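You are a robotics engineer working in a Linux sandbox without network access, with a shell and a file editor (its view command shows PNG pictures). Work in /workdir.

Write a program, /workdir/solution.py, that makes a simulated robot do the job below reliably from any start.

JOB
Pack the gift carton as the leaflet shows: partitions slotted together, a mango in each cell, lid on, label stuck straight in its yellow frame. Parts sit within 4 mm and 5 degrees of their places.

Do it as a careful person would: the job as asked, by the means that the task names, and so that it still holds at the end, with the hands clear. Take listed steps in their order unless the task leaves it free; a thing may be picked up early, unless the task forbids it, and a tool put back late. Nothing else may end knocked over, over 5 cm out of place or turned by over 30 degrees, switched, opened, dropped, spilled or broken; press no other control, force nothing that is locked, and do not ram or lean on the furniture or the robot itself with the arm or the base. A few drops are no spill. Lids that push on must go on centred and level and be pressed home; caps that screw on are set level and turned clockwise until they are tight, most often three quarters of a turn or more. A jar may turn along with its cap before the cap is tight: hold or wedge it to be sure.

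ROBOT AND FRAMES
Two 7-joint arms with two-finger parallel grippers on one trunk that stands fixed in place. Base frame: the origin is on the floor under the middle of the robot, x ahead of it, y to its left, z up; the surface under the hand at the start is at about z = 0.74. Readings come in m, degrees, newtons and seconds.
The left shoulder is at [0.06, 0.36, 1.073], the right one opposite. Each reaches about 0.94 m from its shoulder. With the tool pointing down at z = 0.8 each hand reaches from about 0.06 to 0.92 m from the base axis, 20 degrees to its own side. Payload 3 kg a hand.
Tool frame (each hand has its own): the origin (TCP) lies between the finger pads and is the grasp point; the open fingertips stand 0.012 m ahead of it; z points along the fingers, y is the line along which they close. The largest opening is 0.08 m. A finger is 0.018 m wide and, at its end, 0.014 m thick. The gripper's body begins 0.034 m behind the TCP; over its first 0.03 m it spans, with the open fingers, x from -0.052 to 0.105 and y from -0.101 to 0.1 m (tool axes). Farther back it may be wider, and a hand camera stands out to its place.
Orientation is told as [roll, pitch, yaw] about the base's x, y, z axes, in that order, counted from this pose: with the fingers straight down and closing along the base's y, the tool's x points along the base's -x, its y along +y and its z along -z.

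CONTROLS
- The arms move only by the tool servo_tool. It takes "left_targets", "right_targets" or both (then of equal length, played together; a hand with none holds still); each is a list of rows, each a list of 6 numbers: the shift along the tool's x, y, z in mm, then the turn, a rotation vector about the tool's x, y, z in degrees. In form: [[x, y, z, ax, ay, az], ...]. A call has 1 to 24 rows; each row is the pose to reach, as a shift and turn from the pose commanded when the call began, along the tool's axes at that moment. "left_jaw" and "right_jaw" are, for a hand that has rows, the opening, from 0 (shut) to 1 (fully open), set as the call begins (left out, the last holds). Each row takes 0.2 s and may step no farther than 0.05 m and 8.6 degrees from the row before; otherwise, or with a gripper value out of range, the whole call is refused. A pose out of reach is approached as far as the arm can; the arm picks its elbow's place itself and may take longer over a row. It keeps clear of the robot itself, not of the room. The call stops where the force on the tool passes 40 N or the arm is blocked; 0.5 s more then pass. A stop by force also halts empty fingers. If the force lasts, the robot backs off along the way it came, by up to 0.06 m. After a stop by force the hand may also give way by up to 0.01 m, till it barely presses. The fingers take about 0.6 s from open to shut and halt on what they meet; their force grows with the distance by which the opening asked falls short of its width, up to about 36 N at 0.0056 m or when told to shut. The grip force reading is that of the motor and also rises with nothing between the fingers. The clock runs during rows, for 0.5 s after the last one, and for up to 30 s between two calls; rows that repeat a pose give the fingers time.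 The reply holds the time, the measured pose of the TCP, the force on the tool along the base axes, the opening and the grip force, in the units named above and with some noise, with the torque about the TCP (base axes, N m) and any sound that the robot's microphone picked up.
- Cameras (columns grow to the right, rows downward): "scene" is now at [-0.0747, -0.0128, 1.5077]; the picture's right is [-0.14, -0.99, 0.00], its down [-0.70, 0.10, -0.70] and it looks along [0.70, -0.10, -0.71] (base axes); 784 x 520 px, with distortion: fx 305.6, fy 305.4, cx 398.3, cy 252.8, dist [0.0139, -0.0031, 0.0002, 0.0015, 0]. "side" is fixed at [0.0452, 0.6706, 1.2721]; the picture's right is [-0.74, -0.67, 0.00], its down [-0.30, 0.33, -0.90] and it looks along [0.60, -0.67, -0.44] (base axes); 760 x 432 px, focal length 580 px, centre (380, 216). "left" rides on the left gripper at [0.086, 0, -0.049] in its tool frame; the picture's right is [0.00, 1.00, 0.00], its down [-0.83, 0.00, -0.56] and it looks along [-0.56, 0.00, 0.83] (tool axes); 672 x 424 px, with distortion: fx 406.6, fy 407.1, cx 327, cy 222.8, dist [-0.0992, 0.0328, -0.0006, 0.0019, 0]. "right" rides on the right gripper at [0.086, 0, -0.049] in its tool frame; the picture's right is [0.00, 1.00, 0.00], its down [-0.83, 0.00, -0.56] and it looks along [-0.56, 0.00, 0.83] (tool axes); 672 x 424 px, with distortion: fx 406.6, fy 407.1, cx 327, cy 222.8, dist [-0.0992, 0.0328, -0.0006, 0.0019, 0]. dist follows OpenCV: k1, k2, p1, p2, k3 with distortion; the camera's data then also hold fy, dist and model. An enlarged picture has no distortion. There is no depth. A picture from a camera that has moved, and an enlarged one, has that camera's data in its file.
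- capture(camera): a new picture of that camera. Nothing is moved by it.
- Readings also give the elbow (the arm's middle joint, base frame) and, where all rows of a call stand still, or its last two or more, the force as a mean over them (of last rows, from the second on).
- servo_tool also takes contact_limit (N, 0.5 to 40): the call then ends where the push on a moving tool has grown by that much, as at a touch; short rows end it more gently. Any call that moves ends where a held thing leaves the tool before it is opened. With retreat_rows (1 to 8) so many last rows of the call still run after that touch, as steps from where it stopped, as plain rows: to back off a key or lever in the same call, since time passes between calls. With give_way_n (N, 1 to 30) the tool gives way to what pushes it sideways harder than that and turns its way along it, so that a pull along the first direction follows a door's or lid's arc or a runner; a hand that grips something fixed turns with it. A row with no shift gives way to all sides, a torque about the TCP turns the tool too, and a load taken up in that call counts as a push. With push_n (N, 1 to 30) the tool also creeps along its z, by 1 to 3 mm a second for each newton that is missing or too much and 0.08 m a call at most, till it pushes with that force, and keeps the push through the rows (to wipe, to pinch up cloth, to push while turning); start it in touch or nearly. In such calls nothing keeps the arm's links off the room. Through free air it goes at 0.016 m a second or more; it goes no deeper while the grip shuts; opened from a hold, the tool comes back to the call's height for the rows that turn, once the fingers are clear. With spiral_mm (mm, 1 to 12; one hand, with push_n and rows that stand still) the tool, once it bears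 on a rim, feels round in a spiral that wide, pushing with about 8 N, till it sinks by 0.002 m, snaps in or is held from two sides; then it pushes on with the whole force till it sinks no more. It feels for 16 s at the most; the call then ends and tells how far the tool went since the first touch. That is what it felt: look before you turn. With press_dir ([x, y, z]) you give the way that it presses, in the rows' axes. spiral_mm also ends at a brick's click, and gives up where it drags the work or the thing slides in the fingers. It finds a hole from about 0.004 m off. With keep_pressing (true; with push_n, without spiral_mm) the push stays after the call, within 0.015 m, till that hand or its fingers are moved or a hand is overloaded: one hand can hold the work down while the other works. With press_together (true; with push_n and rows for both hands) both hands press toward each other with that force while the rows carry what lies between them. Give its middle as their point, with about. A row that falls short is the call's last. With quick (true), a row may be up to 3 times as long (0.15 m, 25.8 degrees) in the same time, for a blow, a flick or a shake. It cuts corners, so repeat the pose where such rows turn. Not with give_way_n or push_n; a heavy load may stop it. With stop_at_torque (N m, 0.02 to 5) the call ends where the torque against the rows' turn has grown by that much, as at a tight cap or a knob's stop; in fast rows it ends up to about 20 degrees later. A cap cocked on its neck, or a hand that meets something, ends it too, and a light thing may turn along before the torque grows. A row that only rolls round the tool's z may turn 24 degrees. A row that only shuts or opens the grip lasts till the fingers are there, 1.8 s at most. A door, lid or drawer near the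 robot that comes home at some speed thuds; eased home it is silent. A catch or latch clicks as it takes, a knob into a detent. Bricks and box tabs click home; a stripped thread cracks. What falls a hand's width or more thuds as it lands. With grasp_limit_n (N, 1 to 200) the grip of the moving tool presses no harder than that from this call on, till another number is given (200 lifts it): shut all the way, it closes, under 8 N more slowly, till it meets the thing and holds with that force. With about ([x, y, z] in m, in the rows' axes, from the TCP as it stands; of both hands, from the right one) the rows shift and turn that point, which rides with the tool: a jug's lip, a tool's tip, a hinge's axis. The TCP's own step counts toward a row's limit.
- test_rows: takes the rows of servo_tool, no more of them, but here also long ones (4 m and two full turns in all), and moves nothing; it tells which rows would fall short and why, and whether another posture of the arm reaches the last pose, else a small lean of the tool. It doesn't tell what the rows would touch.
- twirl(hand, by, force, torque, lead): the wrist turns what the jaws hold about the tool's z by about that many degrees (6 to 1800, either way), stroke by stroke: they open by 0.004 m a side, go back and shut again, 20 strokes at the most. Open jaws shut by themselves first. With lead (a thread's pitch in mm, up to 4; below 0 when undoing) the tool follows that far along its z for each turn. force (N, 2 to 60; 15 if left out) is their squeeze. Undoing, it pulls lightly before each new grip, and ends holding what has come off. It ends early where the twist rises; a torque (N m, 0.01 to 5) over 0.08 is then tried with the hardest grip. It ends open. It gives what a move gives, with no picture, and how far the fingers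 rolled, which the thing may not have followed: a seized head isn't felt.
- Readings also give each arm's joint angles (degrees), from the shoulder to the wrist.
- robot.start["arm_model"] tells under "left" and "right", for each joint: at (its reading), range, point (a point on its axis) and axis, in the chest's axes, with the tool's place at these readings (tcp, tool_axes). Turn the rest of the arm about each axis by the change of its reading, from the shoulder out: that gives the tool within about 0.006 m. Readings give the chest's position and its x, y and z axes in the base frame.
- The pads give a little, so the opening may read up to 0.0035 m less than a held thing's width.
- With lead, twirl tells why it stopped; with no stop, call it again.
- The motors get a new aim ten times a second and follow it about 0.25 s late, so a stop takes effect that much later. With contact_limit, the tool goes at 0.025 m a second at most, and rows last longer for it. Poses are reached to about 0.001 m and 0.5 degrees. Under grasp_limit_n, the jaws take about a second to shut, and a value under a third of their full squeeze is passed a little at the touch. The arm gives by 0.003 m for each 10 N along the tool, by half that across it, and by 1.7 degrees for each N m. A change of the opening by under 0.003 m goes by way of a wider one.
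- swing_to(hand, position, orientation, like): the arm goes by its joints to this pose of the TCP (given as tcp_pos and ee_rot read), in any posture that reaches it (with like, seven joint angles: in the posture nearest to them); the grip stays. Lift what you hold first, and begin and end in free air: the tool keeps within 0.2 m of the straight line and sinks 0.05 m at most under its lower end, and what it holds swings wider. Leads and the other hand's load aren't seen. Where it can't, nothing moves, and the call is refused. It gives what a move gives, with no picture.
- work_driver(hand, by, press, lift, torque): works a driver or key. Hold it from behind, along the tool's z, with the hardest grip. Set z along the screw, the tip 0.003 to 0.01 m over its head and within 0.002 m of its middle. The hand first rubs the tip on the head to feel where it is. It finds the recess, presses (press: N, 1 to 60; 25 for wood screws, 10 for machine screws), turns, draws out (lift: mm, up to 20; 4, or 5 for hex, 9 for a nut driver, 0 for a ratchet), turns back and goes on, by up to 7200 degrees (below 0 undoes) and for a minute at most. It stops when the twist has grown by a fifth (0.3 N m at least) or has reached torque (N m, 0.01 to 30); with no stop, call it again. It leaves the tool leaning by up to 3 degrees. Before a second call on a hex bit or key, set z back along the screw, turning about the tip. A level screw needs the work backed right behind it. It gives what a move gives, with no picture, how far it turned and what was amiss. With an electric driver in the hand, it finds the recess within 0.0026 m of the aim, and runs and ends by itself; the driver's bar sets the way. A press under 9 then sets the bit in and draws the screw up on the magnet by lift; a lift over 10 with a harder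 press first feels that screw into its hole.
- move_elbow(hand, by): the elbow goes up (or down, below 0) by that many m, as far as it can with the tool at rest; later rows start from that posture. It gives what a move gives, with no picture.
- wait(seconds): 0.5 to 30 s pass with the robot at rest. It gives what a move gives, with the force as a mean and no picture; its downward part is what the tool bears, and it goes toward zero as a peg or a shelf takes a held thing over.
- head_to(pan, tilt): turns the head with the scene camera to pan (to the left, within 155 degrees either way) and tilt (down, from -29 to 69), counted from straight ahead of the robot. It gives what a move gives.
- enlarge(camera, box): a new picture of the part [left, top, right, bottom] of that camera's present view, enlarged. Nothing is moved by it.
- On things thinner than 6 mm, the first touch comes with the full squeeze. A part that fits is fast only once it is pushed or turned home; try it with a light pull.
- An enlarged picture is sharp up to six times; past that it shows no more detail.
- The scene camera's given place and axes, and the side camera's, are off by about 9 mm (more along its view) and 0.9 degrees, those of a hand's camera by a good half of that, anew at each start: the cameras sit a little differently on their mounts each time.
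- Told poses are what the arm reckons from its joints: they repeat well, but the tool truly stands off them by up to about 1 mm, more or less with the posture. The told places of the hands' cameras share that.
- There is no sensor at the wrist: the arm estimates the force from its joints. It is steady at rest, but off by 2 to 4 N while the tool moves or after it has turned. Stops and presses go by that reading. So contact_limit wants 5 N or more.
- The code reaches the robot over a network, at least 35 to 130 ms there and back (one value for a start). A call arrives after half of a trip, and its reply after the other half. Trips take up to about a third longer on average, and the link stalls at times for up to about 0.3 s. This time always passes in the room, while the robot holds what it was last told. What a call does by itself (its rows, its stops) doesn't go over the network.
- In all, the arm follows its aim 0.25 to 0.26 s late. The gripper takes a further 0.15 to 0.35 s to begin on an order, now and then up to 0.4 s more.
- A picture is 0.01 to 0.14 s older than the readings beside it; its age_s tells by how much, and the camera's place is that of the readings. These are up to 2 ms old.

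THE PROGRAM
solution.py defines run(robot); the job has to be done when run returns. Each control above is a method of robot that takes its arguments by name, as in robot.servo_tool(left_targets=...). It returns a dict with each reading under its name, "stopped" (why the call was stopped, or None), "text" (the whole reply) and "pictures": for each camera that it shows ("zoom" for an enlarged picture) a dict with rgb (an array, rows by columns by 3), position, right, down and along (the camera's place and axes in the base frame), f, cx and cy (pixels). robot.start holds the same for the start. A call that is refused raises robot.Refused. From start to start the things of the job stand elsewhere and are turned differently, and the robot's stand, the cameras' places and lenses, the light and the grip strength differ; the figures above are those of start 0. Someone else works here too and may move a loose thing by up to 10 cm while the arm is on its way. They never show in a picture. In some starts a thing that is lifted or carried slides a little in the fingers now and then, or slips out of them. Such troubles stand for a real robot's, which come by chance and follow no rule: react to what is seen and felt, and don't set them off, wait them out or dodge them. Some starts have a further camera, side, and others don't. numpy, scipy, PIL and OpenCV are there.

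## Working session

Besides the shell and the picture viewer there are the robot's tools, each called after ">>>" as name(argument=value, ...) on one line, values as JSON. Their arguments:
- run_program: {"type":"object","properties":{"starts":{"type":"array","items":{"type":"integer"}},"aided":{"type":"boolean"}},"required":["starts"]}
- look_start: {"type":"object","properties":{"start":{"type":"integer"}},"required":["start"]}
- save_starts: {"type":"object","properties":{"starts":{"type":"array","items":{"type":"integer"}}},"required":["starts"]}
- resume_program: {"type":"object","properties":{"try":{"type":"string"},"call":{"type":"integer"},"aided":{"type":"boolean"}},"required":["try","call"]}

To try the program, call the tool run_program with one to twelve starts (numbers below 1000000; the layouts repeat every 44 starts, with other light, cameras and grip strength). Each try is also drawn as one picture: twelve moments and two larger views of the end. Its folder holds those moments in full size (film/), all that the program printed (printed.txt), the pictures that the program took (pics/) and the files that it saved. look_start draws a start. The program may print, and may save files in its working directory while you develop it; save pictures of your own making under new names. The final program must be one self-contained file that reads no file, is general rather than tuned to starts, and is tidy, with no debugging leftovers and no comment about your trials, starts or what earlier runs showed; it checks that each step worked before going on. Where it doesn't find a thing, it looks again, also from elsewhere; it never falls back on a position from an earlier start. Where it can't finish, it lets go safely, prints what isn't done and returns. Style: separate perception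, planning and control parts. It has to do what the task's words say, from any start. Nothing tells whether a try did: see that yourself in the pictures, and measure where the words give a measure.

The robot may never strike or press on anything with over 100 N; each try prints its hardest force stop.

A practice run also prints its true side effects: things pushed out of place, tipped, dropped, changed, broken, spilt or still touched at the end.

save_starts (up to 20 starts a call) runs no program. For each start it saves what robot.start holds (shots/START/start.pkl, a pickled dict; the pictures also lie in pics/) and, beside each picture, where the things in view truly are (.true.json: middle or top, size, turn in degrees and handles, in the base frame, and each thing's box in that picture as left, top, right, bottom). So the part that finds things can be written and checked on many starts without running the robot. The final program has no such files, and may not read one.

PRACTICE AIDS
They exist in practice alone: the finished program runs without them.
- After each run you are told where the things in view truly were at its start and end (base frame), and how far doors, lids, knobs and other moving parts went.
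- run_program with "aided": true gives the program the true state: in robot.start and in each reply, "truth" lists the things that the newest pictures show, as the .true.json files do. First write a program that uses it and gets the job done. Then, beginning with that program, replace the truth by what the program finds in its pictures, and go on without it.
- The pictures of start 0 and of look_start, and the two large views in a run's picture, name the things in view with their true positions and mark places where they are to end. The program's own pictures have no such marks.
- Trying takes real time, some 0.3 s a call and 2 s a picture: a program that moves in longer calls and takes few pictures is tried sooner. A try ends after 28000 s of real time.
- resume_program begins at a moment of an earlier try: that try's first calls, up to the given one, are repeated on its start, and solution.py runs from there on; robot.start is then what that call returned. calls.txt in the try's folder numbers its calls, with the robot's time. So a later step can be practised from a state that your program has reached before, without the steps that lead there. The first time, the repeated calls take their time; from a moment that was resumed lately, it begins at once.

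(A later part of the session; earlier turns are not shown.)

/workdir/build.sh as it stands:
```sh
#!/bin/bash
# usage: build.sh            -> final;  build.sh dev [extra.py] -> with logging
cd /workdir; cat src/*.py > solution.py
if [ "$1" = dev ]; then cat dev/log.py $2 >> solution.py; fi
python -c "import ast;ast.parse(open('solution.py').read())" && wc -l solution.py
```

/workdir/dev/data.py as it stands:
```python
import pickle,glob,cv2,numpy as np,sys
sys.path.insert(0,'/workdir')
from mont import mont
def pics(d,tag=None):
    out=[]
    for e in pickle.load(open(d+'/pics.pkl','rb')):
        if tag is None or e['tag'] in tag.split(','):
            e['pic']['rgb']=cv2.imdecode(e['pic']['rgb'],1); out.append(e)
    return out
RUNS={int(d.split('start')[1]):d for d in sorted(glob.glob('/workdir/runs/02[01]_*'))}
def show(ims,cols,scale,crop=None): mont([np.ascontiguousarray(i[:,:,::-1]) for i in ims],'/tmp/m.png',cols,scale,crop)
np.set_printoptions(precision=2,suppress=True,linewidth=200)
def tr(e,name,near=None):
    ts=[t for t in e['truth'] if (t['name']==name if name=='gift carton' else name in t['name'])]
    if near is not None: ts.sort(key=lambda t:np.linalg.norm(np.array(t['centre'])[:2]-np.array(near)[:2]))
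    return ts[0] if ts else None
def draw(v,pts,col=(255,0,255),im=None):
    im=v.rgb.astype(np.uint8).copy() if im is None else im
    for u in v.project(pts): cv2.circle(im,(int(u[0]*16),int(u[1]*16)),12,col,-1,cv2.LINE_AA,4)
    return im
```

```bash
cd /workdir; cat src/g_plan.py
```

```text
# ======================================================================================
# Planning
# ======================================================================================

POINTING_DOWN = np.diag([-1.0, 1.0, -1.0])
OUTWARD = {"left": 1, "right": -1}
REACH = 0.70            # the most that stretch() may be
WRIST_RANGE = 150       # either way from easy_yaw()
TRAVEL_Z = 0.915        # at this height a hand passes over the work, even if its load droops
MANGO_CARRY_Z = 0.875

PARTITION_GRIP = (0.066, 0.008)     # from the gripped end and under the top edge
PARTITION_WIDTHS = (0.001, 0.005)   # what the opening may read with one between the fingers
MANGO_GRIP_RISE = 0.008
LABEL_LEAN = -50        # of the fingers that pick the label; they then slope down toward the stand
LABEL_DRAG = 0.001      # the glue on the finger draws the label along by about this as it lets go


def tool_at(point, yaw=0.0, lean=(0, 0, 0)):
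    return Pose(np.array(point, float), turn(lean) @ turn(UP * yaw) @ POINTING_DOWN)


def lifted(pose, z):
    return pose._replace(at=at_height(pose.at, z))


def bearing(side, point):
    x, y, _ = point - SHOULDERS[side]
    return math.degrees(math.atan2(y, x))


def easy_yaw(side, point):
    """The tool's yaw in the middle of the wrist's range."""
    return bearing(side, point) - 45 * OUTWARD[side]


def yaw_and_lean(side, tool):
    """Undoes tool_at; the yaw is counted the way the wrist has to turn."""
    hinge = np.cross(tool.axes[:, 2], UP)
    lean = hinge / max(np.linalg.norm(hinge), 1e-9) * math.degrees(math.acos(np.clip(-tool.axes[2, 2], -1, 1)))
    yaw = Pose(tool.at, turn(-lean) @ tool.axes @ POINTING_DOWN).yaw
    middle = easy_yaw(side, tool.at)
    return middle + wrap(yaw - middle), lean


def stretch(side, tool):
    """Distance from the shoulder to the wrist."""
    along = tool.axes[:, 2]
    flange = tool.at - 0.207 * along - SHOULDERS[side]
    return np.linalg.norm(flange - 0.088 * unit(flange - (flange @ along) * along))


def leaned(side, tool, pivot=None):
    """The tool leaning about pivot (else its TCP) just enough to be in reach."""
    pivot = np.zeros(3) if pivot is None else tool.local(pivot)
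    hinge = unit(np.cross(tool.at - SHOULDERS[side], UP)) @ tool.axes
    options = [tool.nudged([0, 0, 0, *(hinge * angle)], pivot) for angle in range(31)]
    return next((option for option in options if stretch(side, option) <= REACH), options[-1])


def viewpoint(side, target, yaw, distance):
    """Tool pose from which the hand's camera sees the target, clear of the fingers."""
    tool = tool_at(target, yaw)
    return leaned(side, tool.shifted(-tool.axes @ (distance * np.array([-0.5, 0, 0.866]) + CAMERA_IN_TOOL)), target)


def parking(side):
    return tool_at([0.45, 0.5 * OUTWARD[side], 1.05])


def nearer_side(point):
    return min(SHOULDERS, key=lambda side: apart(point, SHOULDERS[side]))


def straight_path(side, start, goal, step):
    (yaw, lean), (last_yaw, last_lean) = yaw_and_lean(side, start), yaw_and_lean(side, goal)
    count = max(1, math.ceil(np.linalg.norm(goal.at - start.at) / step),
                math.ceil((abs(last_yaw - yaw) + np.linalg.norm(last_lean - lean)) / 7.8))
    return [tool_at(start.at + (goal.at - start.at) * share, yaw + (last_yaw - yaw) * share,
                    lean + (last_lean - lean) * share) for share in np.arange(1, count + 1) / count]


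def search_spots(near):
    """Points to look at: near, then the rest of the table from there outward."""
    grid = [np.array([x, y, near[2]]) for x in (0.44, 0.63, 0.82) for y in np.linspace(-0.6, 0.6, 7)]
    return [near] + sorted(grid, key=lambda spot: apart(spot, near))


def partition_seat(carton, offset, side):
    """Top of the two-slot partition (offset None) or of a cross one, x toward the hand's camera."""
    height = FLOOR_Z + PARTITION_HEIGHT - RIM_Z
    if offset is None:
        return carton.then(Pose.level([0, 0, height], 180))
    return carton.then(Pose.level([offset, 0, height], 90 * OUTWARD[side]))


def partition_grip(partition, length):
    return partition.then(tool_at([length / 2 - PARTITION_GRIP[0], 0, -PARTITION_GRIP[1]], 180))


def between_fingers(tool, partition):
    """The standing partition's pose in the tool's frame, once the pads have centred it."""
    x, _, z = tool.local(partition.at)
    return Pose(np.array([x, 0, z]), np.diag([1.0, -1.0, -1.0]))


def partition_entry(seat, length):
    """Poses of the partition: the near end dips in first and finds its wall, then the far end follows."""
    corner = np.array([length / 2, 0, -PARTITION_HEIGHT])
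    steps = [(-4, 66, 2.5), (-4, 58, 2.5), (-4, 53, 2.5), (-1, 53, 2.5), (1.5, 53, 2.5), (1.3, 53, 1.2), (1, 53, 0),
             (0.5, 49, 0), (0.5, -4, 0)]
    return [seat.nudged([along, 0, up, 0, tilt, 0], corner) for along, up, tilt in steps]


def cell_pose(carton, cell):
    """Where a mango's centroid belongs, x toward its stem."""
    return carton.then(Pose.level([cell[0], cell[1] - MANGO_CENTROID, FLOOR_Z + MANGO_RISE - RIM_Z], -90))


def wall_tops(carton):
    """Points along the top edges of the seated partitions."""
    return np.vstack([partition_seat(carton, offset, "left").point(np.linspace(-0.11 * X, 0.11 * X, 110))
                      for offset in (None, SLOT_OFFSET, -SLOT_OFFSET)])


def beside_carton(carton, point, margin):
    return bool(np.all(np.abs(carton.local(point)[:2]) < np.divide(CARTON_SIZE, 2) + margin))


def mango_grip(side, mango, carton):
    """Where there is room, the hand faces so that the stem will point the leaflet's way."""
    point = mango.at + UP * MANGO_GRIP_RISE
    if beside_carton(carton, point, 0.105):
        point[2] = max(point[2], RIM_Z - 0.032)     # the gripper's body stays over the rim
    wanted = mango.yaw + (0 if side == "left" else 180)

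    def has_room(yaw):
        camera = tool_at(point, yaw).point(CAMERA_IN_TOOL)
        return (abs(wrap(yaw - easy_yaw(side, point))) < WRIST_RANGE and carton.local(camera)[0] < 0.22
                and (point[2] > RIM_Z or not beside_carton(carton, camera, 0.03)))

    yaw = next(filter(has_room, (wanted, wanted + 180)), facing_yaw(side, mango))
    return leaned(side, tool_at(point, yaw))


def facing_yaw(side, thing):
    """The tool's yaw along the thing's x, either way round, that has the camera on the robot's side."""
    middle = bearing(side, thing.at) - 30 * OUTWARD[side]
    return middle + wrap(thing.yaw - middle, 180)


def mango_release(side, carton, cell, stem_ahead=True):
    """The fingers do not fit into a cell beside a mango, so they open just over its walls."""
    walls = RIM_Z if cell[0] else FLOOR_Z + PARTITION_HEIGHT
    place = cell_pose(carton, cell).at if stem_ahead else carton.point([cell[0], cell[1] + MANGO_CENTROID, 0])
    return tool_at(at_height(place, walls + FINGERTIP + 0.0015), carton.yaw - 90 * OUTWARD[side])


def side_for_cell(carton, cell):
    """The left hand, which is nearer to the mangoes, unless it has to stretch too far."""
    return min(SHOULDERS, key=lambda side: max(REACH, stretch(side, mango_release(side, carton, cell))))


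def leaned_over_walls(side, tool):
    tool = leaned(side, tool)
    return tool.shifted(UP * FULL_OPENING / 2 * abs(tool.axes[2, 1]))


def handover_spots(carton):
    """Patches of table in front of the board that both hands reach."""
    return [Pose.level(at_height(carton.point([-0.24, y, 0]), TABLE_Z), carton.yaw) for y in (0, 0.08, -0.08, 0.16)]


def lid_seat(carton):
    return carton.shifted(UP * (CLOSED_Z - RIM_Z))


def lid_rest(carton):
    """A free place for the lid, square to the carton."""
    return level_at(carton.then(Pose.level([-0.07, -0.3, 0])), BOARD_Z + LID_DEPTH)


def wrist_strain(side, grip, lid, goal):
    """How far the wrist gets from the middle of its range in bringing the lid to the goal."""
    return max(abs(yaw_and_lean(side, tool)[0] - easy_yaw(side, tool.at))
               for tool in (grip, goal.then(lid.inverse().then(grip))))


def lid_grip(side, lid, goal):
    """Across the handle, facing so that the wrist has the range to turn the lid straight."""
    return min((lid.then(tool_at(UP * HANDLE_RISE, yaw)) for yaw in (90, -90)),
               key=lambda grip: wrist_strain(side, grip, lid, goal))


def lid_needs_two_turns(side, lid, goal):
    return wrist_strain(side, lid_grip(side, lid, goal), lid, goal) > WRIST_RANGE + 5


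def lid_entry(seat):
    """Poses of the lid: one corner dips first and hooks over the carton's, then the lid is laid level."""
    corner = np.array([LID_SIZE[0] / 2, -LID_SIZE[1] / 2, -LID_DEPTH])
    steps = [(4, 34, 4), (4, 26, 4), (4, 19, 4), (1, 19, 4), (-1.2, 19, 4), (-1.2, 19, 2), (-1.2, 19, 0), (-0.6, 15, 0)]
    return [seat.nudged([out, -out, up, tilt * 0.7, tilt * 0.7, 0], corner) for out, up, tilt in steps]


def label_skew(side, label):
    """How far the tool has to turn about its closing line to reach the label."""
    return next((skew for skew in range(20)
                 if stretch(side, finger_at(label, 36, 20, LABEL_LEAN, skew, 0.05)) < REACH), 20)


def finger_at(label, y, z, lean, skew, offset):
    """Tool pose that has a fingertip at (y, z) mm in the label's frame.

    That fingertip's inner edge lies offset / 2 from the TCP along the tool's y.
    """
    tool = label.then(tool_at(np.array([0, y, z]) / 1000, 0, X * lean)).nudged([0, 0, 0, 0, -skew, 0])
    return tool.then(Pose.level([0, -offset / 2, -FINGERTIP]))


def label_scoop(label, skew, opening):
    """Tool poses: the lower finger passes under the tab and lifts it, without pushing it along."""
    steps = [(36, -18), (27, -18), (19, -18), (19, -13), (19, -9), (18.7, -5), (18.2, -1), (17.7, 2.5), (17.2, 5.5)]
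    return [finger_at(label, y, z, LABEL_LEAN, skew, opening) for y, z in steps]


def label_pinch(label, skew, opening):
    return finger_at(label, 17.2, 5.5, LABEL_LEAN, skew, opening)


def label_showing(lid):
    """Tool pose that turns the held label's back up, over a dark part of the lid."""
    return tool_at(lid.point([FRAME_OFFSET, 0, 0.19]), 0, X * 55)


def label_roll_on(place, pinch):
    """Tool poses: the free edge is set down on its line, and the label is rolled on from there."""
    edge = place.then(Pose.level([pinch.aside, -LABEL_SIZE[1] / 2, 0]))
    steps = [(0.40, 0.94, -25), (0.58, 0.82, -25), (0.76, 0.63, -25), (0.81, 0.50, -22), (0.85, 0.39, -18),
             (0.87, 0.28, -12), (0.855, 0.22, -6), (0.835, 0.21, 0)]      # in free lengths, and the lean
    return [finger_at(edge, 1000 * y * pinch.free, 1000 * z * pinch.free, lean, pinch.skew, 0) for y, z, lean in steps]


def label_release(place, pinch):
    """(opening, tool pose) pairs: one finger draws away from under the tab, then the other comes down on it."""
    edge = place.then(Pose.level([pinch.aside, -LABEL_SIZE[1] / 2, 0]))
    steps = [(0.005, 11), (0.011, 11), (0.017, 11), (0.023, 9), (0.028, 5), (0.034, 1.5)]
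    return [(opening, finger_at(edge, 835 * pinch.free, height + 0.16 * abs(pinch.skew), 0, pinch.skew, -opening))
            for opening, height in steps]


def label_presses(label):
    return [label.then(tool_at([x, y, FINGERTIP])) for y, xs in ((0, (-1, 1)), (-0.021, (1, -1)), (0.021, (-1, 1)))
            for x in np.multiply(xs, 0.011)]
```

```bash
cd /workdir; sed -n 1,260p src/h_control.py
```

```text
# ======================================================================================
# Control
# ======================================================================================

class Trouble(Exception):
    """Something did not go as planned; the step may be tried again."""


def require(condition, trouble):
    if not condition:
        raise Trouble(trouble)
    return condition


class Hand:
    """One arm with its gripper and camera."""

    def __init__(self, robot, side):
        self.robot, self.side = robot, side
        self.mount = np.zeros(6)
        self.taken_at = None        # tool pose at which the thing in the fingers was gripped
        self.least_width = 0.0
        self.read(robot.start)

    def read(self, reply):
        angles = Rotation.from_euler("xyz", reply[self.side + "_ee_rot"], degrees=True)
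        self.tool = Pose(np.array(reply[self.side + "_tcp_pos"], float), angles.as_matrix() @ POINTING_DOWN)
        self.width = reply[self.side + "_gripper_width"]

    def servo(self, poses, opening=None, **limits):
        """One call of the servo; returns why it was stopped, if it was."""
        changes = [self.tool.inverse().then(pose) for pose in poses]
        limits[self.side + "_targets"] = [
            [*(change.at * 1000).tolist(), *Rotation.from_matrix(change.axes).as_rotvec(degrees=True).tolist()]
            for change in changes]
        if opening is not None:
            limits[self.side + "_jaw"] = min(1.0, opening / FULL_OPENING)
        reply = self.robot.servo_tool(**limits)
        self.read(reply)
        if self.taken_at is not None and (self.width < self.least_width or "left the tool" in str(reply["stopped"])):
            self.release(0.012)
            raise Trouble("it slipped out of the fingers")
        return reply["stopped"]

    def follow(self, poses, opening=None, **limits):
        """Runs through the poses; returns why it was stopped, if it was."""
        poses = [*poses, poses[-1]]
        while poses:
            count = len(poses) if len(poses) <= 22 else 20
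            stopped = self.servo(poses[:count], opening, **limits)
            if stopped:
                return stopped
            poses = poses[count:]
        return None

    def trace(self, poses, opening=None):
        stopped = self.follow(poses, opening)
        require(not stopped, f"the {self.side} arm was stopped: {stopped}")

    def go(self, goal, step=0.04, opening=None):
        self.trace(straight_path(self.side, self.tool, goal, step), opening)

    def settle(self, goal):
        """Goes to the goal and takes out what is left of the error."""
        self.go(goal, 0.02)
        self.go(goal)
        require(np.linalg.norm(self.tool.at - goal.at) < 0.003, f"the {self.side} arm fell short")

    def rise(self, z=TRAVEL_Z, step=0.04):
        if self.tool.at[2] < z - 0.005:
            self.go(lifted(self.tool, z), step)

    def travel(self, goal, opening=None, height=TRAVEL_Z):
        """Goes to the goal, over the top of the work."""
        if apart(self.tool.at, goal.at) > 0.02:
            self.rise(height)
        if goal.at[2] < height:
            self.go(lifted(goal, height), opening=opening)
        self.go(goal, opening=opening)

    def feel(self, goal, force):
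        """Goes slowly toward the goal until it touches something; returns the distance left."""
        self.follow(straight_path(self.side, self.tool, goal, 0.005), contact_limit=force)
        return np.linalg.norm(self.tool.at - goal.at)

    def take(self, grip, force, widths):
        """Comes down on the grip from just above and shuts the fingers on a thing of such a width."""
        self.go(grip.shifted(UP * 0.045))
        require(self.feel(grip, 8) < 0.003, "the fingers met something on their way down")
        self.go(grip)
        self.shut(force, widths)

    def shut(self, force, widths):
        self.servo([self.tool], 0.0, grasp_limit_n=force)
        require(widths[0] < self.width < widths[1], "the fingers did not close on it")
        self.taken_at, self.least_width = self.tool, widths[0]

    def release(self, by):
        self.taken_at = None
        self.servo([self.tool], self.width + by)

    def lower(self, place, force=6):
        """Lowers what it holds until it rests, about at this tool pose."""
        self.travel(place.shifted(UP * 0.05))
        self.feel(place.shifted(-UP * 0.012), force)

    def set_down(self, place):
        self.lower(place)
        self.release(0.016)
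        self.rise()

    def view(self):
        return View(self.robot.capture(camera=self.side)["pictures"][self.side], self.mount)

    def look(self, target, yaw=0.0, distance=0.33):
        self.travel(viewpoint(self.side, target, yaw, distance))
        return self.view()

    def park(self):
        if np.linalg.norm(self.tool.at - parking(self.side).at) > 0.02:
            self.travel(parking(self.side))
            self.read(self.robot.move_elbow(hand=self.side, by=0.2))    # else it wanders inward, move by move


class Packer:
    """The job, step by step. A step that is tried again first looks how far it got."""

    def __init__(self, robot):
        self.robot = robot
        self.hands = {side: Hand(robot, side) for side in SHOULDERS}
        self.carton = None
        self.lid = None
        self.lane = None            # a free strip of the board beside the rack
        self.mangoes = []           # seen, but not packed yet
        self.setbacks = 0           # in the present step

    def run(self):
        steps = [
            ("finding the carton", self.get_bearings, 3),
            ("the two-slot partition", lambda: self.fit_partition(None), 6),
            ("the far cross partition", lambda: self.fit_partition(SLOT_OFFSET), 6),
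            ("the near cross partition", lambda: self.fit_partition(-SLOT_OFFSET), 6),
            ("a mango in each cell", self.pack_mangoes, 12),
            ("the lid", self.close_lid, 6),
            ("the label", self.stick_label, 4),
        ]
        while steps and self.persist(*steps[0]):
            steps.pop(0)
        for hand in self.hands.values():
            self.attempt("clearing the hands", hand.park)
        print("Not done: " + ", ".join(name for name, _, _ in steps) if steps else "The carton is packed.")

    def attempt(self, name, action):
        try:
            action()
            return True
        except (Trouble, self.robot.Refused) as trouble:
            print(f"{name}: {trouble}")
            return False

    def persist(self, name, step, tries):
        for self.setbacks in range(tries):
            if self.attempt(name, step):
                return True
            self.mangoes = []
            for hand in self.hands.values():
                self.let_go(hand)
        return False

    def let_go(self, hand):
        """Puts what the hand holds back where it came from and lifts the hand clear."""
        if hand.taken_at is not None:
            self.attempt("putting it back", lambda: hand.set_down(hand.taken_at))
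        if hand.tool.at[2] < TRAVEL_Z - 0.02 or hand.taken_at is not None:
            self.attempt("letting go", lambda: hand.release(0.012))
            self.attempt("lifting the hand", hand.rise)

    def use(self, side):
        """The hand of that side, once the other is out of its way."""
        for hand in self.hands.values():
            if hand.side != side:
                hand.park()
        return self.hands[side]

    def search(self, name, find, near, distance=0.38):
        """What find(view, spot) first finds, looking at near and then all over the table."""
        for spot in search_spots(near):
            found = find(self.use(nearer_side(spot + Y * 0.05)).look(spot, 0, distance), spot)
            if found:
                return found
        raise Trouble(f"{name} is nowhere to be seen")

    # ---- the carton ----

    def get_bearings(self):
        """Finds the carton and, on its rim, how each camera sits on its hand."""
        self.carton = self.search("the carton", lambda view, spot: find_carton(view, spot, 0.2, calibrated=False),
                                  np.array([0.63, 0.0, RIM_Z]), 0.42)
        for side in ("right", "left"):
            hand, views = self.use(side), []
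            hand.mount = np.zeros(6)
            for yaw, aside, distance in ((50, 0, 0.35), (0, 0.1, 0.38), (0, -0.1, 0.38), (-45, 0, 0.36), (-90, 0, 0.33)):
                view = hand.look(self.carton.at + Y * aside, yaw * OUTWARD[side], distance)
                views.append((view, find_carton(view, self.carton.at, 0.05, calibrated=False)))
            views = [(view, carton) for view, carton in views if carton]
            require(len(views) >= 4, "the carton's rim does not show well")
            hand.mount, self.carton = require(calibrate_mount(views), "the views of the carton disagree")

    def look_at_carton(self, hand, yaw=None):
        """Brings the carton's pose up to date and returns the view that showed it."""
        yaw = -90 * OUTWARD[hand.side] if yaw is None else yaw
        for distance, aside in ((0.33, 0), (0.42, 0), (0.42, -40 * np.sign(yaw or 1))):
            view = hand.look(self.carton.at, self.carton.yaw + yaw + aside, distance)
            carton = recheck_carton(view, self.carton)
            if carton:
                moved, self.carton = apart(carton.at, self.carton.at), carton
                if moved < 0.02:
                    return view
        raise Trouble("the carton does not show where it was")

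    def carry_over_carton(self, hand, goal, height=TRAVEL_Z):
        """Brings the load near the tool pose goal() and sees that the carton has not moved; returns the view."""
        hand.travel(lifted(goal().nudged([20, 0, 0, 0, 0, 0]), max(height, 0.89)), height=height)
        view = hand.view()
        if not carton_stays(view, self.carton):
            self.look_at_carton(hand, yaw_and_lean(hand.side, hand.tool)[0] - self.carton.yaw)
            hand.travel(lifted(goal(), height), height=height)
            view = hand.view()
        return view

    # ---- the partitions ----

    def fit_partition(self, offset):
        """Slots in the two-slot partition (offset None) or the cross one at that offset."""
        length = TWO_SLOT if offset is None else ONE_SLOT
        reaches = stretch("left", partition_grip(partition_seat(self.carton, offset, "left"), length)) < REACH - 0.01
        side = "left" if reaches else "right"
        hand = self.use(side)
        if self.setbacks and self.partition_is_in(hand, offset, length):
            return
        held = self.take_partition(hand, length)
        for attempt in range(5):
            if self.slot_in(hand, held, offset, length, wary=attempt < 3):
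                hand.release(0.012)
                require(self.partition_is_in(hand, offset, length), "it does not stand in its place")
                return
            hand.rise(step=0.015)
            held = self.square_partition(hand, length)
        raise Trouble("it does not go down")

    def take_partition(self, hand, length):
        """Grips a partition of that length in the rack; returns its pose in the hand."""
        rack = self.carton.point([0, 0.2, -0.02])
        for spot in (rack, rack + Y * 0.06, rack - X * 0.06):
            view = hand.look(spot)
            found = [pose for pose, its_length in find_partitions(view, spot, 0.09, self.carton.yaw)
                     if its_length == length and not beside_carton(self.carton, view.on_level(pose.at, BOARD_Z), 0.01)]
            for rough in sorted(found, key=lambda pose: apart(pose.at, self.carton.at)):
```

```bash
cd /workdir; sed -n 260,520p src/h_control.py
```

```text
            for rough in sorted(found, key=lambda pose: apart(pose.at, self.carton.at)):
                hand.travel(partition_grip(rough, length).nudged([15, 0, -60, 0, 0, 0]), opening=0.018)
                partition = refine_partition(hand.view(), rough, length)
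                if partition:
                    self.lane = self.lane or partition.shifted(self.carton.axes @ (-0.016 * Y))
                    hand.take(partition_grip(partition, length), 200, PARTITION_WIDTHS)
                    return between_fingers(hand.tool, partition)
        raise Trouble("no such partition stands in the rack")

    def slot_in(self, hand, held, offset, length, wary):
        """Whether the held partition went down to its seat; a wary hand stops if it has slid in the fingers."""
        def entry():
            return [pose.then(held.inverse())
                    for pose in partition_entry(partition_seat(self.carton, offset, hand.side), length)]

        def has_slid(view):
            return wary and not corner_shows(view, hand.tool.then(held), length)

        hand.rise(step=0.02)
        if has_slid(hand.view()) or has_slid(self.carry_over_carton(hand, lambda: entry()[0])):
            return False
        first, *dip, home = entry()
        hand.settle(first)
        return not hand.follow(dip, contact_limit=20) and hand.feel(home, 6) < 0.011

    def square_partition(self, hand, length):
        """Lets the held partition settle on the board between loose fingers and grips it anew."""
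        hand.lower(partition_grip(self.lane, length), 18)
        hand.release(0.004)
        hand.go(lifted(hand.tool, partition_grip(self.lane, length).at[2]), 0.005)
        for _ in range(3):
            standing = hand.tool.then(partition_grip(Pose.level(np.zeros(3)), length).inverse())
            partition = locate_corner(hand.view(), standing, length, sideways=4, reach=60)
            if not partition or apart(partition.at, standing.at) < 0.004:
                break
            hand.go(hand.tool.nudged([1000 * hand.tool.local(partition_grip(partition, length).at)[0], 0, 0, 0, 0, 0]), 0.005)
        hand.shut(200, PARTITION_WIDTHS)
        return between_fingers(hand.tool, partition or standing)

    def partition_is_in(self, hand, offset, length):
        view = self.look_at_carton(hand, -45 * OUTWARD[hand.side])
        return stands_at(view, partition_seat(self.carton, offset, hand.side), length)

    # ---- the mangoes ----

    def pack_mangoes(self):
        hand = self.use("left")
        for _ in range(3 * len(CELLS)):
            view = self.look_at_carton(hand)
            empty = [cell for cell in CELLS if not holds_mango(view, cell_pose(self.carton, cell))]
            astride = covers_walls(view, wall_tops(self.carton))
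            if astride is not None:
                self.mangoes = find_mangoes(view, astride, 0.05, RIM_Z + 0.015) + self.mangoes
            if not empty:
                return
            hand = self.pack_mango(empty)
        raise Trouble("cells stay empty")

    def pack_mango(self, empty):
        """Brings one more mango into a cell; returns the hand that did it."""
        def release():
            return leaned_over_walls(side, mango_release(side, self.carton, cell, stem > 0))

        def loose_mangoes(view, spot):
            return [mango for mango in find_mangoes(view, spot, 0.22) if not beside_carton(self.carton, mango.at, 0.01)]

        self.mangoes = self.mangoes or self.search("a mango", loose_mangoes, self.carton.point([0, 0.33, -0.04]))
        cell = min(empty, key=lambda cell: side_for_cell(self.carton, cell) == "left")
        side = side_for_cell(self.carton, cell)
        self.mangoes.sort(key=lambda mango: (mango.at[2] < RIM_Z, apart(mango.at, SHOULDERS[side])))
        mango = self.mangoes.pop(self.setbacks // 2 % len(self.mangoes))
        if stretch(side, tool_at(mango.at + UP * MANGO_GRIP_RISE)) > REACH + 0.005:
            mango = self.bring_nearer(mango)
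        hand = self.use(side)
        mango = self.take_mango(hand, mango)
        stem = hand.taken_at.axes[:, 0] @ mango.axes[:, 0] * -OUTWARD[side]
        self.carry_over_carton(hand, release, MANGO_CARRY_Z)
        hand.go(release().shifted(UP * 0.04))
        require(hand.feel(release(), 8) < 0.003, "the mango met something over its cell")
        hand.go(release())
        hand.release(0.008)
        return hand

    def bring_nearer(self, mango):
        """Lays a mango where either hand can take it upright; returns its new pose."""
        hand = self.use(nearer_side(mango.at))
        spots = handover_spots(self.carton)
        view = hand.look(spots[0].at + Y * 0.04, -90 * OUTWARD[hand.side])
        spot = require(next((spot for spot in spots if is_bare(view, spot, (0.045, 0.06))), None), "no room for it")
        self.take_mango(hand, mango)
        middle = spot.at + UP * MANGO_RISE
        hand.set_down(tool_at(middle + UP * MANGO_GRIP_RISE, spot.yaw - 90 * OUTWARD[hand.side]))
        return Pose.level(middle, spot.yaw - 90)

    def take_mango(self, hand, rough):
        """Measures the mango from two places, grips it gently and lifts it; returns the pose it had."""
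        def outline_from(tool, rough, opening=None):
            hand.travel(leaned(hand.side, tool, rough.at), opening)
            view = hand.view()
            near = min(find_mangoes(view, rough.at, 0.05, rough.at[2]), default=None,
                       key=lambda mango: apart(mango.at, rough.at))
            return view, require(near and outline_mango(view, near), "the mango is not where it was")

        aside = tool_at(rough.at, facing_yaw(hand.side, rough)).nudged([20, 70, -190, 0, 0, 0])
        first_view, first = outline_from(aside, rough, 0.068)
        above = tool_at(first.at, yaw_and_lean(hand.side, mango_grip(hand.side, first, self.carton))[0])
        view, mango = outline_from(above.nudged([8, 0, -170, 0, 0, 0]), first)
        crossing, miss = cross_sights([first_view, view], [first.at, mango.at])
        height = crossing[2] - 0.003        # an outline seen askew lies a little high
        require(miss < 0.005 and TABLE_Z + 0.01 < height < RIM_Z + 0.04, "the mango has moved")
        lying = min(TABLE_Z + MANGO_RISE, BOARD_Z + MANGO_RISE, key=lambda z: abs(z - height))
        mango = mango._replace(at=view.on_level(mango.at, lying if height < lying + 0.008 else height))
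        hand.take(mango_grip(hand.side, mango, self.carton), 10, (0.04, 0.064))
        hand.rise(MANGO_CARRY_Z, 0.02)
        return mango

    # ---- the lid ----

    def close_lid(self):
        def lid_at_any_height(view, spot):
            lids = (find_lid(view, spot, 0.22, z) for z in (BOARD_Z + LID_DEPTH, CLOSED_Z, RIM_Z + LID_DEPTH))
            return next(filter(None, lids), None)

        lid = self.search("the lid", lid_at_any_height, self.carton.point([-0.05, -0.33, -0.03]))
        hand = self.use("right" if lid.at[1] < self.carton.at[1] + 0.2 else "left")
        on_carton = beside_carton(self.carton, lid.at, 0.05)
        if on_carton and self.lid_is_home(hand):
            return
        if on_carton or lid_needs_two_turns(hand.side, lid, lid_seat(self.carton)):
            rest = lid_rest(self.carton)
            hand.set_down(rest.then(self.take_lid(hand, lid, rest).inverse()))
            lid = rest
        self.look_at_carton(hand)
        seat = lid_seat(self.carton)
        held = self.take_lid(hand, lid, seat)
        before = locate_held_lid(hand.view(), hand.tool.then(held))
        before = before and hand.tool.inverse().then(before)
        hand.rise(step=0.02)
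        hand.travel(lid_entry(seat)[0].then(held.inverse()).shifted(UP * 0.02))
        now = before and locate_held_lid(hand.view(), hand.tool.then(before))
        if now:
            slide = hand.tool.then(before).inverse().then(now)
            if np.linalg.norm(slide.at) > 0.004 or slide.tilt > 2:
                held = held.then(slide)
        entry = [pose.then(held.inverse()) for pose in lid_entry(seat)]
        hand.settle(entry[0])
        require(not hand.follow(entry[1:], contact_limit=15), "it caught on the rim")
        require(hand.feel(seat.nudged([-0.6, 0.6, -6, 0, 0, 0]).then(held.inverse()), 10) < 0.011, "it did not go down")
        hand.release(0.025)
        require(self.lid_is_home(hand), "it is not home")

    def take_lid(self, hand, lid, goal):
        """Grips the handle so that the lid can be brought to the goal; returns its pose in the hand."""
        for _ in range(3):
            hand.travel(lid_grip(hand.side, lid, goal).nudged([10, 0, -100, 0, 0, 0]), opening=0.04)
            view, last = hand.view(), lid
            lid = require(refine_lid(view, last) or find_lid(view, last.at, 0.15, last.at[2]), "the lid is not where it was")
            if apart(lid.at, last.at) < 0.01:
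                break
        grip = lid_grip(hand.side, lid, goal)
        hand.take(grip, 200, (0.008, 0.02))
        held = grip.inverse().then(lid)
        return held.shifted(grip.local(hand.tool.at) * [-1, 0, -1])

    def lid_is_home(self, hand):
        seat = lid_seat(self.carton)
        view = hand.look(seat.point(FRAME_OFFSET * X), seat.yaw, 0.2)
        lid = refine_lid(view, seat) or find_lid(view, seat.at, 0.15, CLOSED_Z)
        self.lid = require(lid, "the lid does not show on the carton")
        return abs(lid.at[2] - CLOSED_Z) < 0.004 and lid.tilt < 1.5 and abs(wrap(lid.yaw - seat.yaw)) < 45

    # ---- the label ----

    def stick_label(self):
        hand = self.use("right")
        place, label = self.look_at_frame(hand)
        if not label:
            self.lay_label(hand, place, self.show_label(hand, self.take_label(hand)))
            place, label = self.look_at_frame(hand)
            require(label, "it does not lie on the lid")
        presses = label_presses(label)
        hand.travel(presses[0].shifted(UP * 0.02), opening=0.0)
        for press in presses:
            hand.go(press.shifted(UP * 0.008))
            hand.feel(press.shifted(-UP * 0.004), 6)
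            hand.go(press.shifted(UP * 0.008))
        place, label = self.look_at_frame(hand)
        off = place.inverse().then(require(label, "it does not lie on the lid"))
        print(f"The label is {1000 * apart(off.at, np.zeros(3)):.1f} mm and {abs(off.yaw):.1f} degrees off its place.")
        require(apart(off.at, np.zeros(3)) < 0.004 and abs(off.yaw) < 5, "it is not straight in its frame")

    def look_at_frame(self, hand):
        """The label's place on the lid, and the label if it lies there."""
        view = hand.look(self.lid.point(FRAME_OFFSET * X), self.lid.yaw, 0.2)
        self.follow_lid(view)
        place = self.lid.then(Pose.level(FRAME_OFFSET * X))
        return place, find_label(view, place.at, 0.04, CLOSED_Z + 0.0005, LABEL)

    def follow_lid(self, view):
        """Brings the closed lid's pose up to date."""
        lid, support = fit_pose([view], FRAME, level_at(self.lid, CLOSED_Z), ON_LEVEL, (16, 8, 4, 2))
        if support < 0.5:
            lid = require(find_lid(view, self.lid.at, 0.15, CLOSED_Z), "the frame does not show")
        self.lid = level_at(lid, CLOSED_Z)

    def take_label(self, hand):
        """Lifts the label's tab, pinches it and peels the label off; returns the tool's skew."""
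        def on_stand(view, spot, radius=0.15):
            return find_label(view, spot, radius, LABEL_Z, LABEL_CLEAR_OF_STAND)

        label = self.search("the label", on_stand, self.carton.point([0.12, -0.3, 0]), 0.3)
        self.use(hand.side)
        label = require(on_stand(hand.look(label.at, label.yaw, 0.2), label.at, 0.05), "the label is not where it was")
        skew = label_skew(hand.side, label)
        scoop = label_scoop(label, skew, 0.052)
        hand.go(scoop[0].shifted(UP * 0.05), opening=0.052)
        hand.settle(scoop[0])
        hand.trace(scoop[1:])
        for opening in (0.04, 0.03, 0.02, 0.01, 0.0):
            hand.follow([label_pinch(label, skew, opening)] * 2, opening, grasp_limit_n=15)
        hand.taken_at, hand.least_width = hand.tool, -math.inf      # too thin to show in the opening
        hand.go(hand.tool.shifted(label.axes @ [0, -0.02, 0.05]), 0.005)
        hand.rise(TRAVEL_Z + 0.02)
        return skew

    def show_label(self, hand, skew):
        """Shows the held label to the other hand's camera; returns the pinch."""
        other = self.hands["left"]
        hand.go(label_showing(self.lid))
        view = other.look(hand.tool.point(UP * 0.035), -90, 0.3)
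        other.park()
        return require(locate_held_label(view, hand.tool, skew), "it is not in the fingers")

    def lay_label(self, hand, place, pinch):
        """Rolls the label on; while its end lands off the line, takes it up again and aims that much aside."""
        hand.go(label_roll_on(place, pinch)[0].shifted(UP * 0.08))
        for tolerance in (0.0015, 0.002, 0.0025, math.inf):
            path = label_roll_on(place, pinch)
            hand.settle(path[0].shifted(UP * 0.008))
            hand.trace([path[0].shifted(UP * 0.003), path[0], *path])
            landed = locate_landed_label(hand.view(), self.lid)
            miss = landed and landed.shifted(Y * LABEL_DRAG)
            print('miss', miss and (miss.at[:2] * 1000).round(1), miss and round(miss.yaw, 1))
            if not miss or max(np.linalg.norm(miss.at), abs(miss.yaw) * 0.0006) < tolerance:
                break
            hand.trace([*path[::-1], *(path[0].shifted(UP * rise) for rise in (0.004, 0.008, 0.015))])
            aim = self.lid.inverse().then(place).then(miss.inverse())
            self.follow_lid(hand.view())
            place = self.lid.then(aim)
        hand.taken_at = None
        for opening, pose in label_release(place, pinch):
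            hand.trace([pose] * 2, opening)
        hand.go(hand.tool.shifted(UP * 0.03), 0.005)


def run(robot):
    Packer(robot).run()
```

```bash
cd /workdir; cat dev/log.py; cat dev/x_drop.py; cat dev/lib.py; ./build.sh dev; ls runs | tail -5; df -h /workdir | tail -1
```

```text
# ---- dev logging ----
import pickle, sys as _sys
class _Spy:
    def __init__(s, robot):
        s.robot = robot; s.start = robot.start; s.Refused = robot.Refused; s.log = []; s.pics = []; s.last = robot.start; s.note('start', robot.start)
    def where(s):
        f = _sys._getframe(); out = []
        while f:
            if f.f_code.co_filename == _Spy.where.__code__.co_filename and f.f_code.co_name not in ('where', 'call', 'run', 'attempt', 'persist', '<lambda>', 'servo', 'follow', 'trace'): out.append(f.f_code.co_name)
            f = f.f_back
        return '/'.join(out[::-1])
    def note(s, tag, r): s.log.append((tag, {k: v for k, v in r.items() if k not in ('pictures', 'arm_model')}))
    def __getattr__(s, name):
        def call(**kw):
            r = getattr(s.robot, name)(**kw); tag = s.where(); s.note(tag, r)
            if name == 'capture':
                cam = kw['camera']; p = dict(r['pictures'][cam]); p['rgb'] = cv2.imencode('.png', p['rgb'])[1]; h = s.packer.hands[cam]
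                s.pics.append(dict(tag=tag, cam=cam, pic=p, p=h.tool.at, R=h.tool.axes, w=h.width, truth=r.get('truth', []), mount=h.mount, call=len(s.log) - 1, carton=s.packer.carton and tuple(s.packer.carton)))
            return r
        return call
def run(robot):
    spy = _Spy(robot); spy.packer = Packer(spy)
    try: _main(spy.packer)
    finally:
        pickle.dump(spy.log, open('log.pkl', 'wb')); pickle.dump(spy.pics, open('pics.pkl', 'wb'))
def _main(packer): packer.run()
class _Dropped(Exception): pass
def _arm(packer, T):
    """drop whatever is held after T seconds of carrying"""
    state = dict(t=0.0, on=True)
    for hand in packer.hands.values():
        def servo(poses, opening=None, hand=hand, **kw):
            if state['on'] and hand.taken_at is not None:
                dur = 0.2 * len(poses)
                if state['t'] + dur > T:
                    k = int((T - state['t']) / 0.2); state['on'] = False
                    if k: Hand.servo(hand, poses[:k], opening, **kw)
                    hand.taken_at = None
                    Hand.servo(hand, (poses[k:] + [poses[-1]] * 3)[:4], hand.width + 0.014, **kw)
                    raise Trouble('dropped by test')
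                state['t'] += dur
            return Hand.servo(hand, poses, opening, **kw)
        hand.servo = servo
    return state
def _rng(packer, salt=0):
    s = packer.robot.start
    return np.random.default_rng([salt, int(s['pictures']['scene']['rgb'][::7, ::7].sum())])
import sys,time,glob; sys.path.insert(0,'/workdir/dev')
from data import *
for f in sorted(glob.glob('/workdir/src/[a-g]_*.py')): exec(compile(open(f).read(),f,'exec'))
np.set_printoptions(precision=2,suppress=True,linewidth=200)
M=pickle.load(open('/workdir/dev/mounts.pkl','rb'))
def V(s,e): return View(e['pic'],M.get((s,e['cam']),np.zeros(6)))
def run_dir(n,s): return glob.glob(f'/workdir/runs/{n:03d}_start{s}')[0]
def P_(n,s,tag=''):
    out=[e for e in pickle.load(open(run_dir(n,s)+'/pics.pkl','rb')) if tag in e['tag']]
    for e in out: e['pic']['rgb']=cv2.imdecode(e['pic']['rgb'],1); e['v']=View(e['pic'],e['mount'])
    return out
def L_(n,s): return pickle.load(open(run_dir(n,s)+'/log.pkl','rb'))
1589 solution.py
032_start29
032_start30
032_start34
032_start35
032_start36
/dev/vda        252G  4.6G   77G   6% /
```

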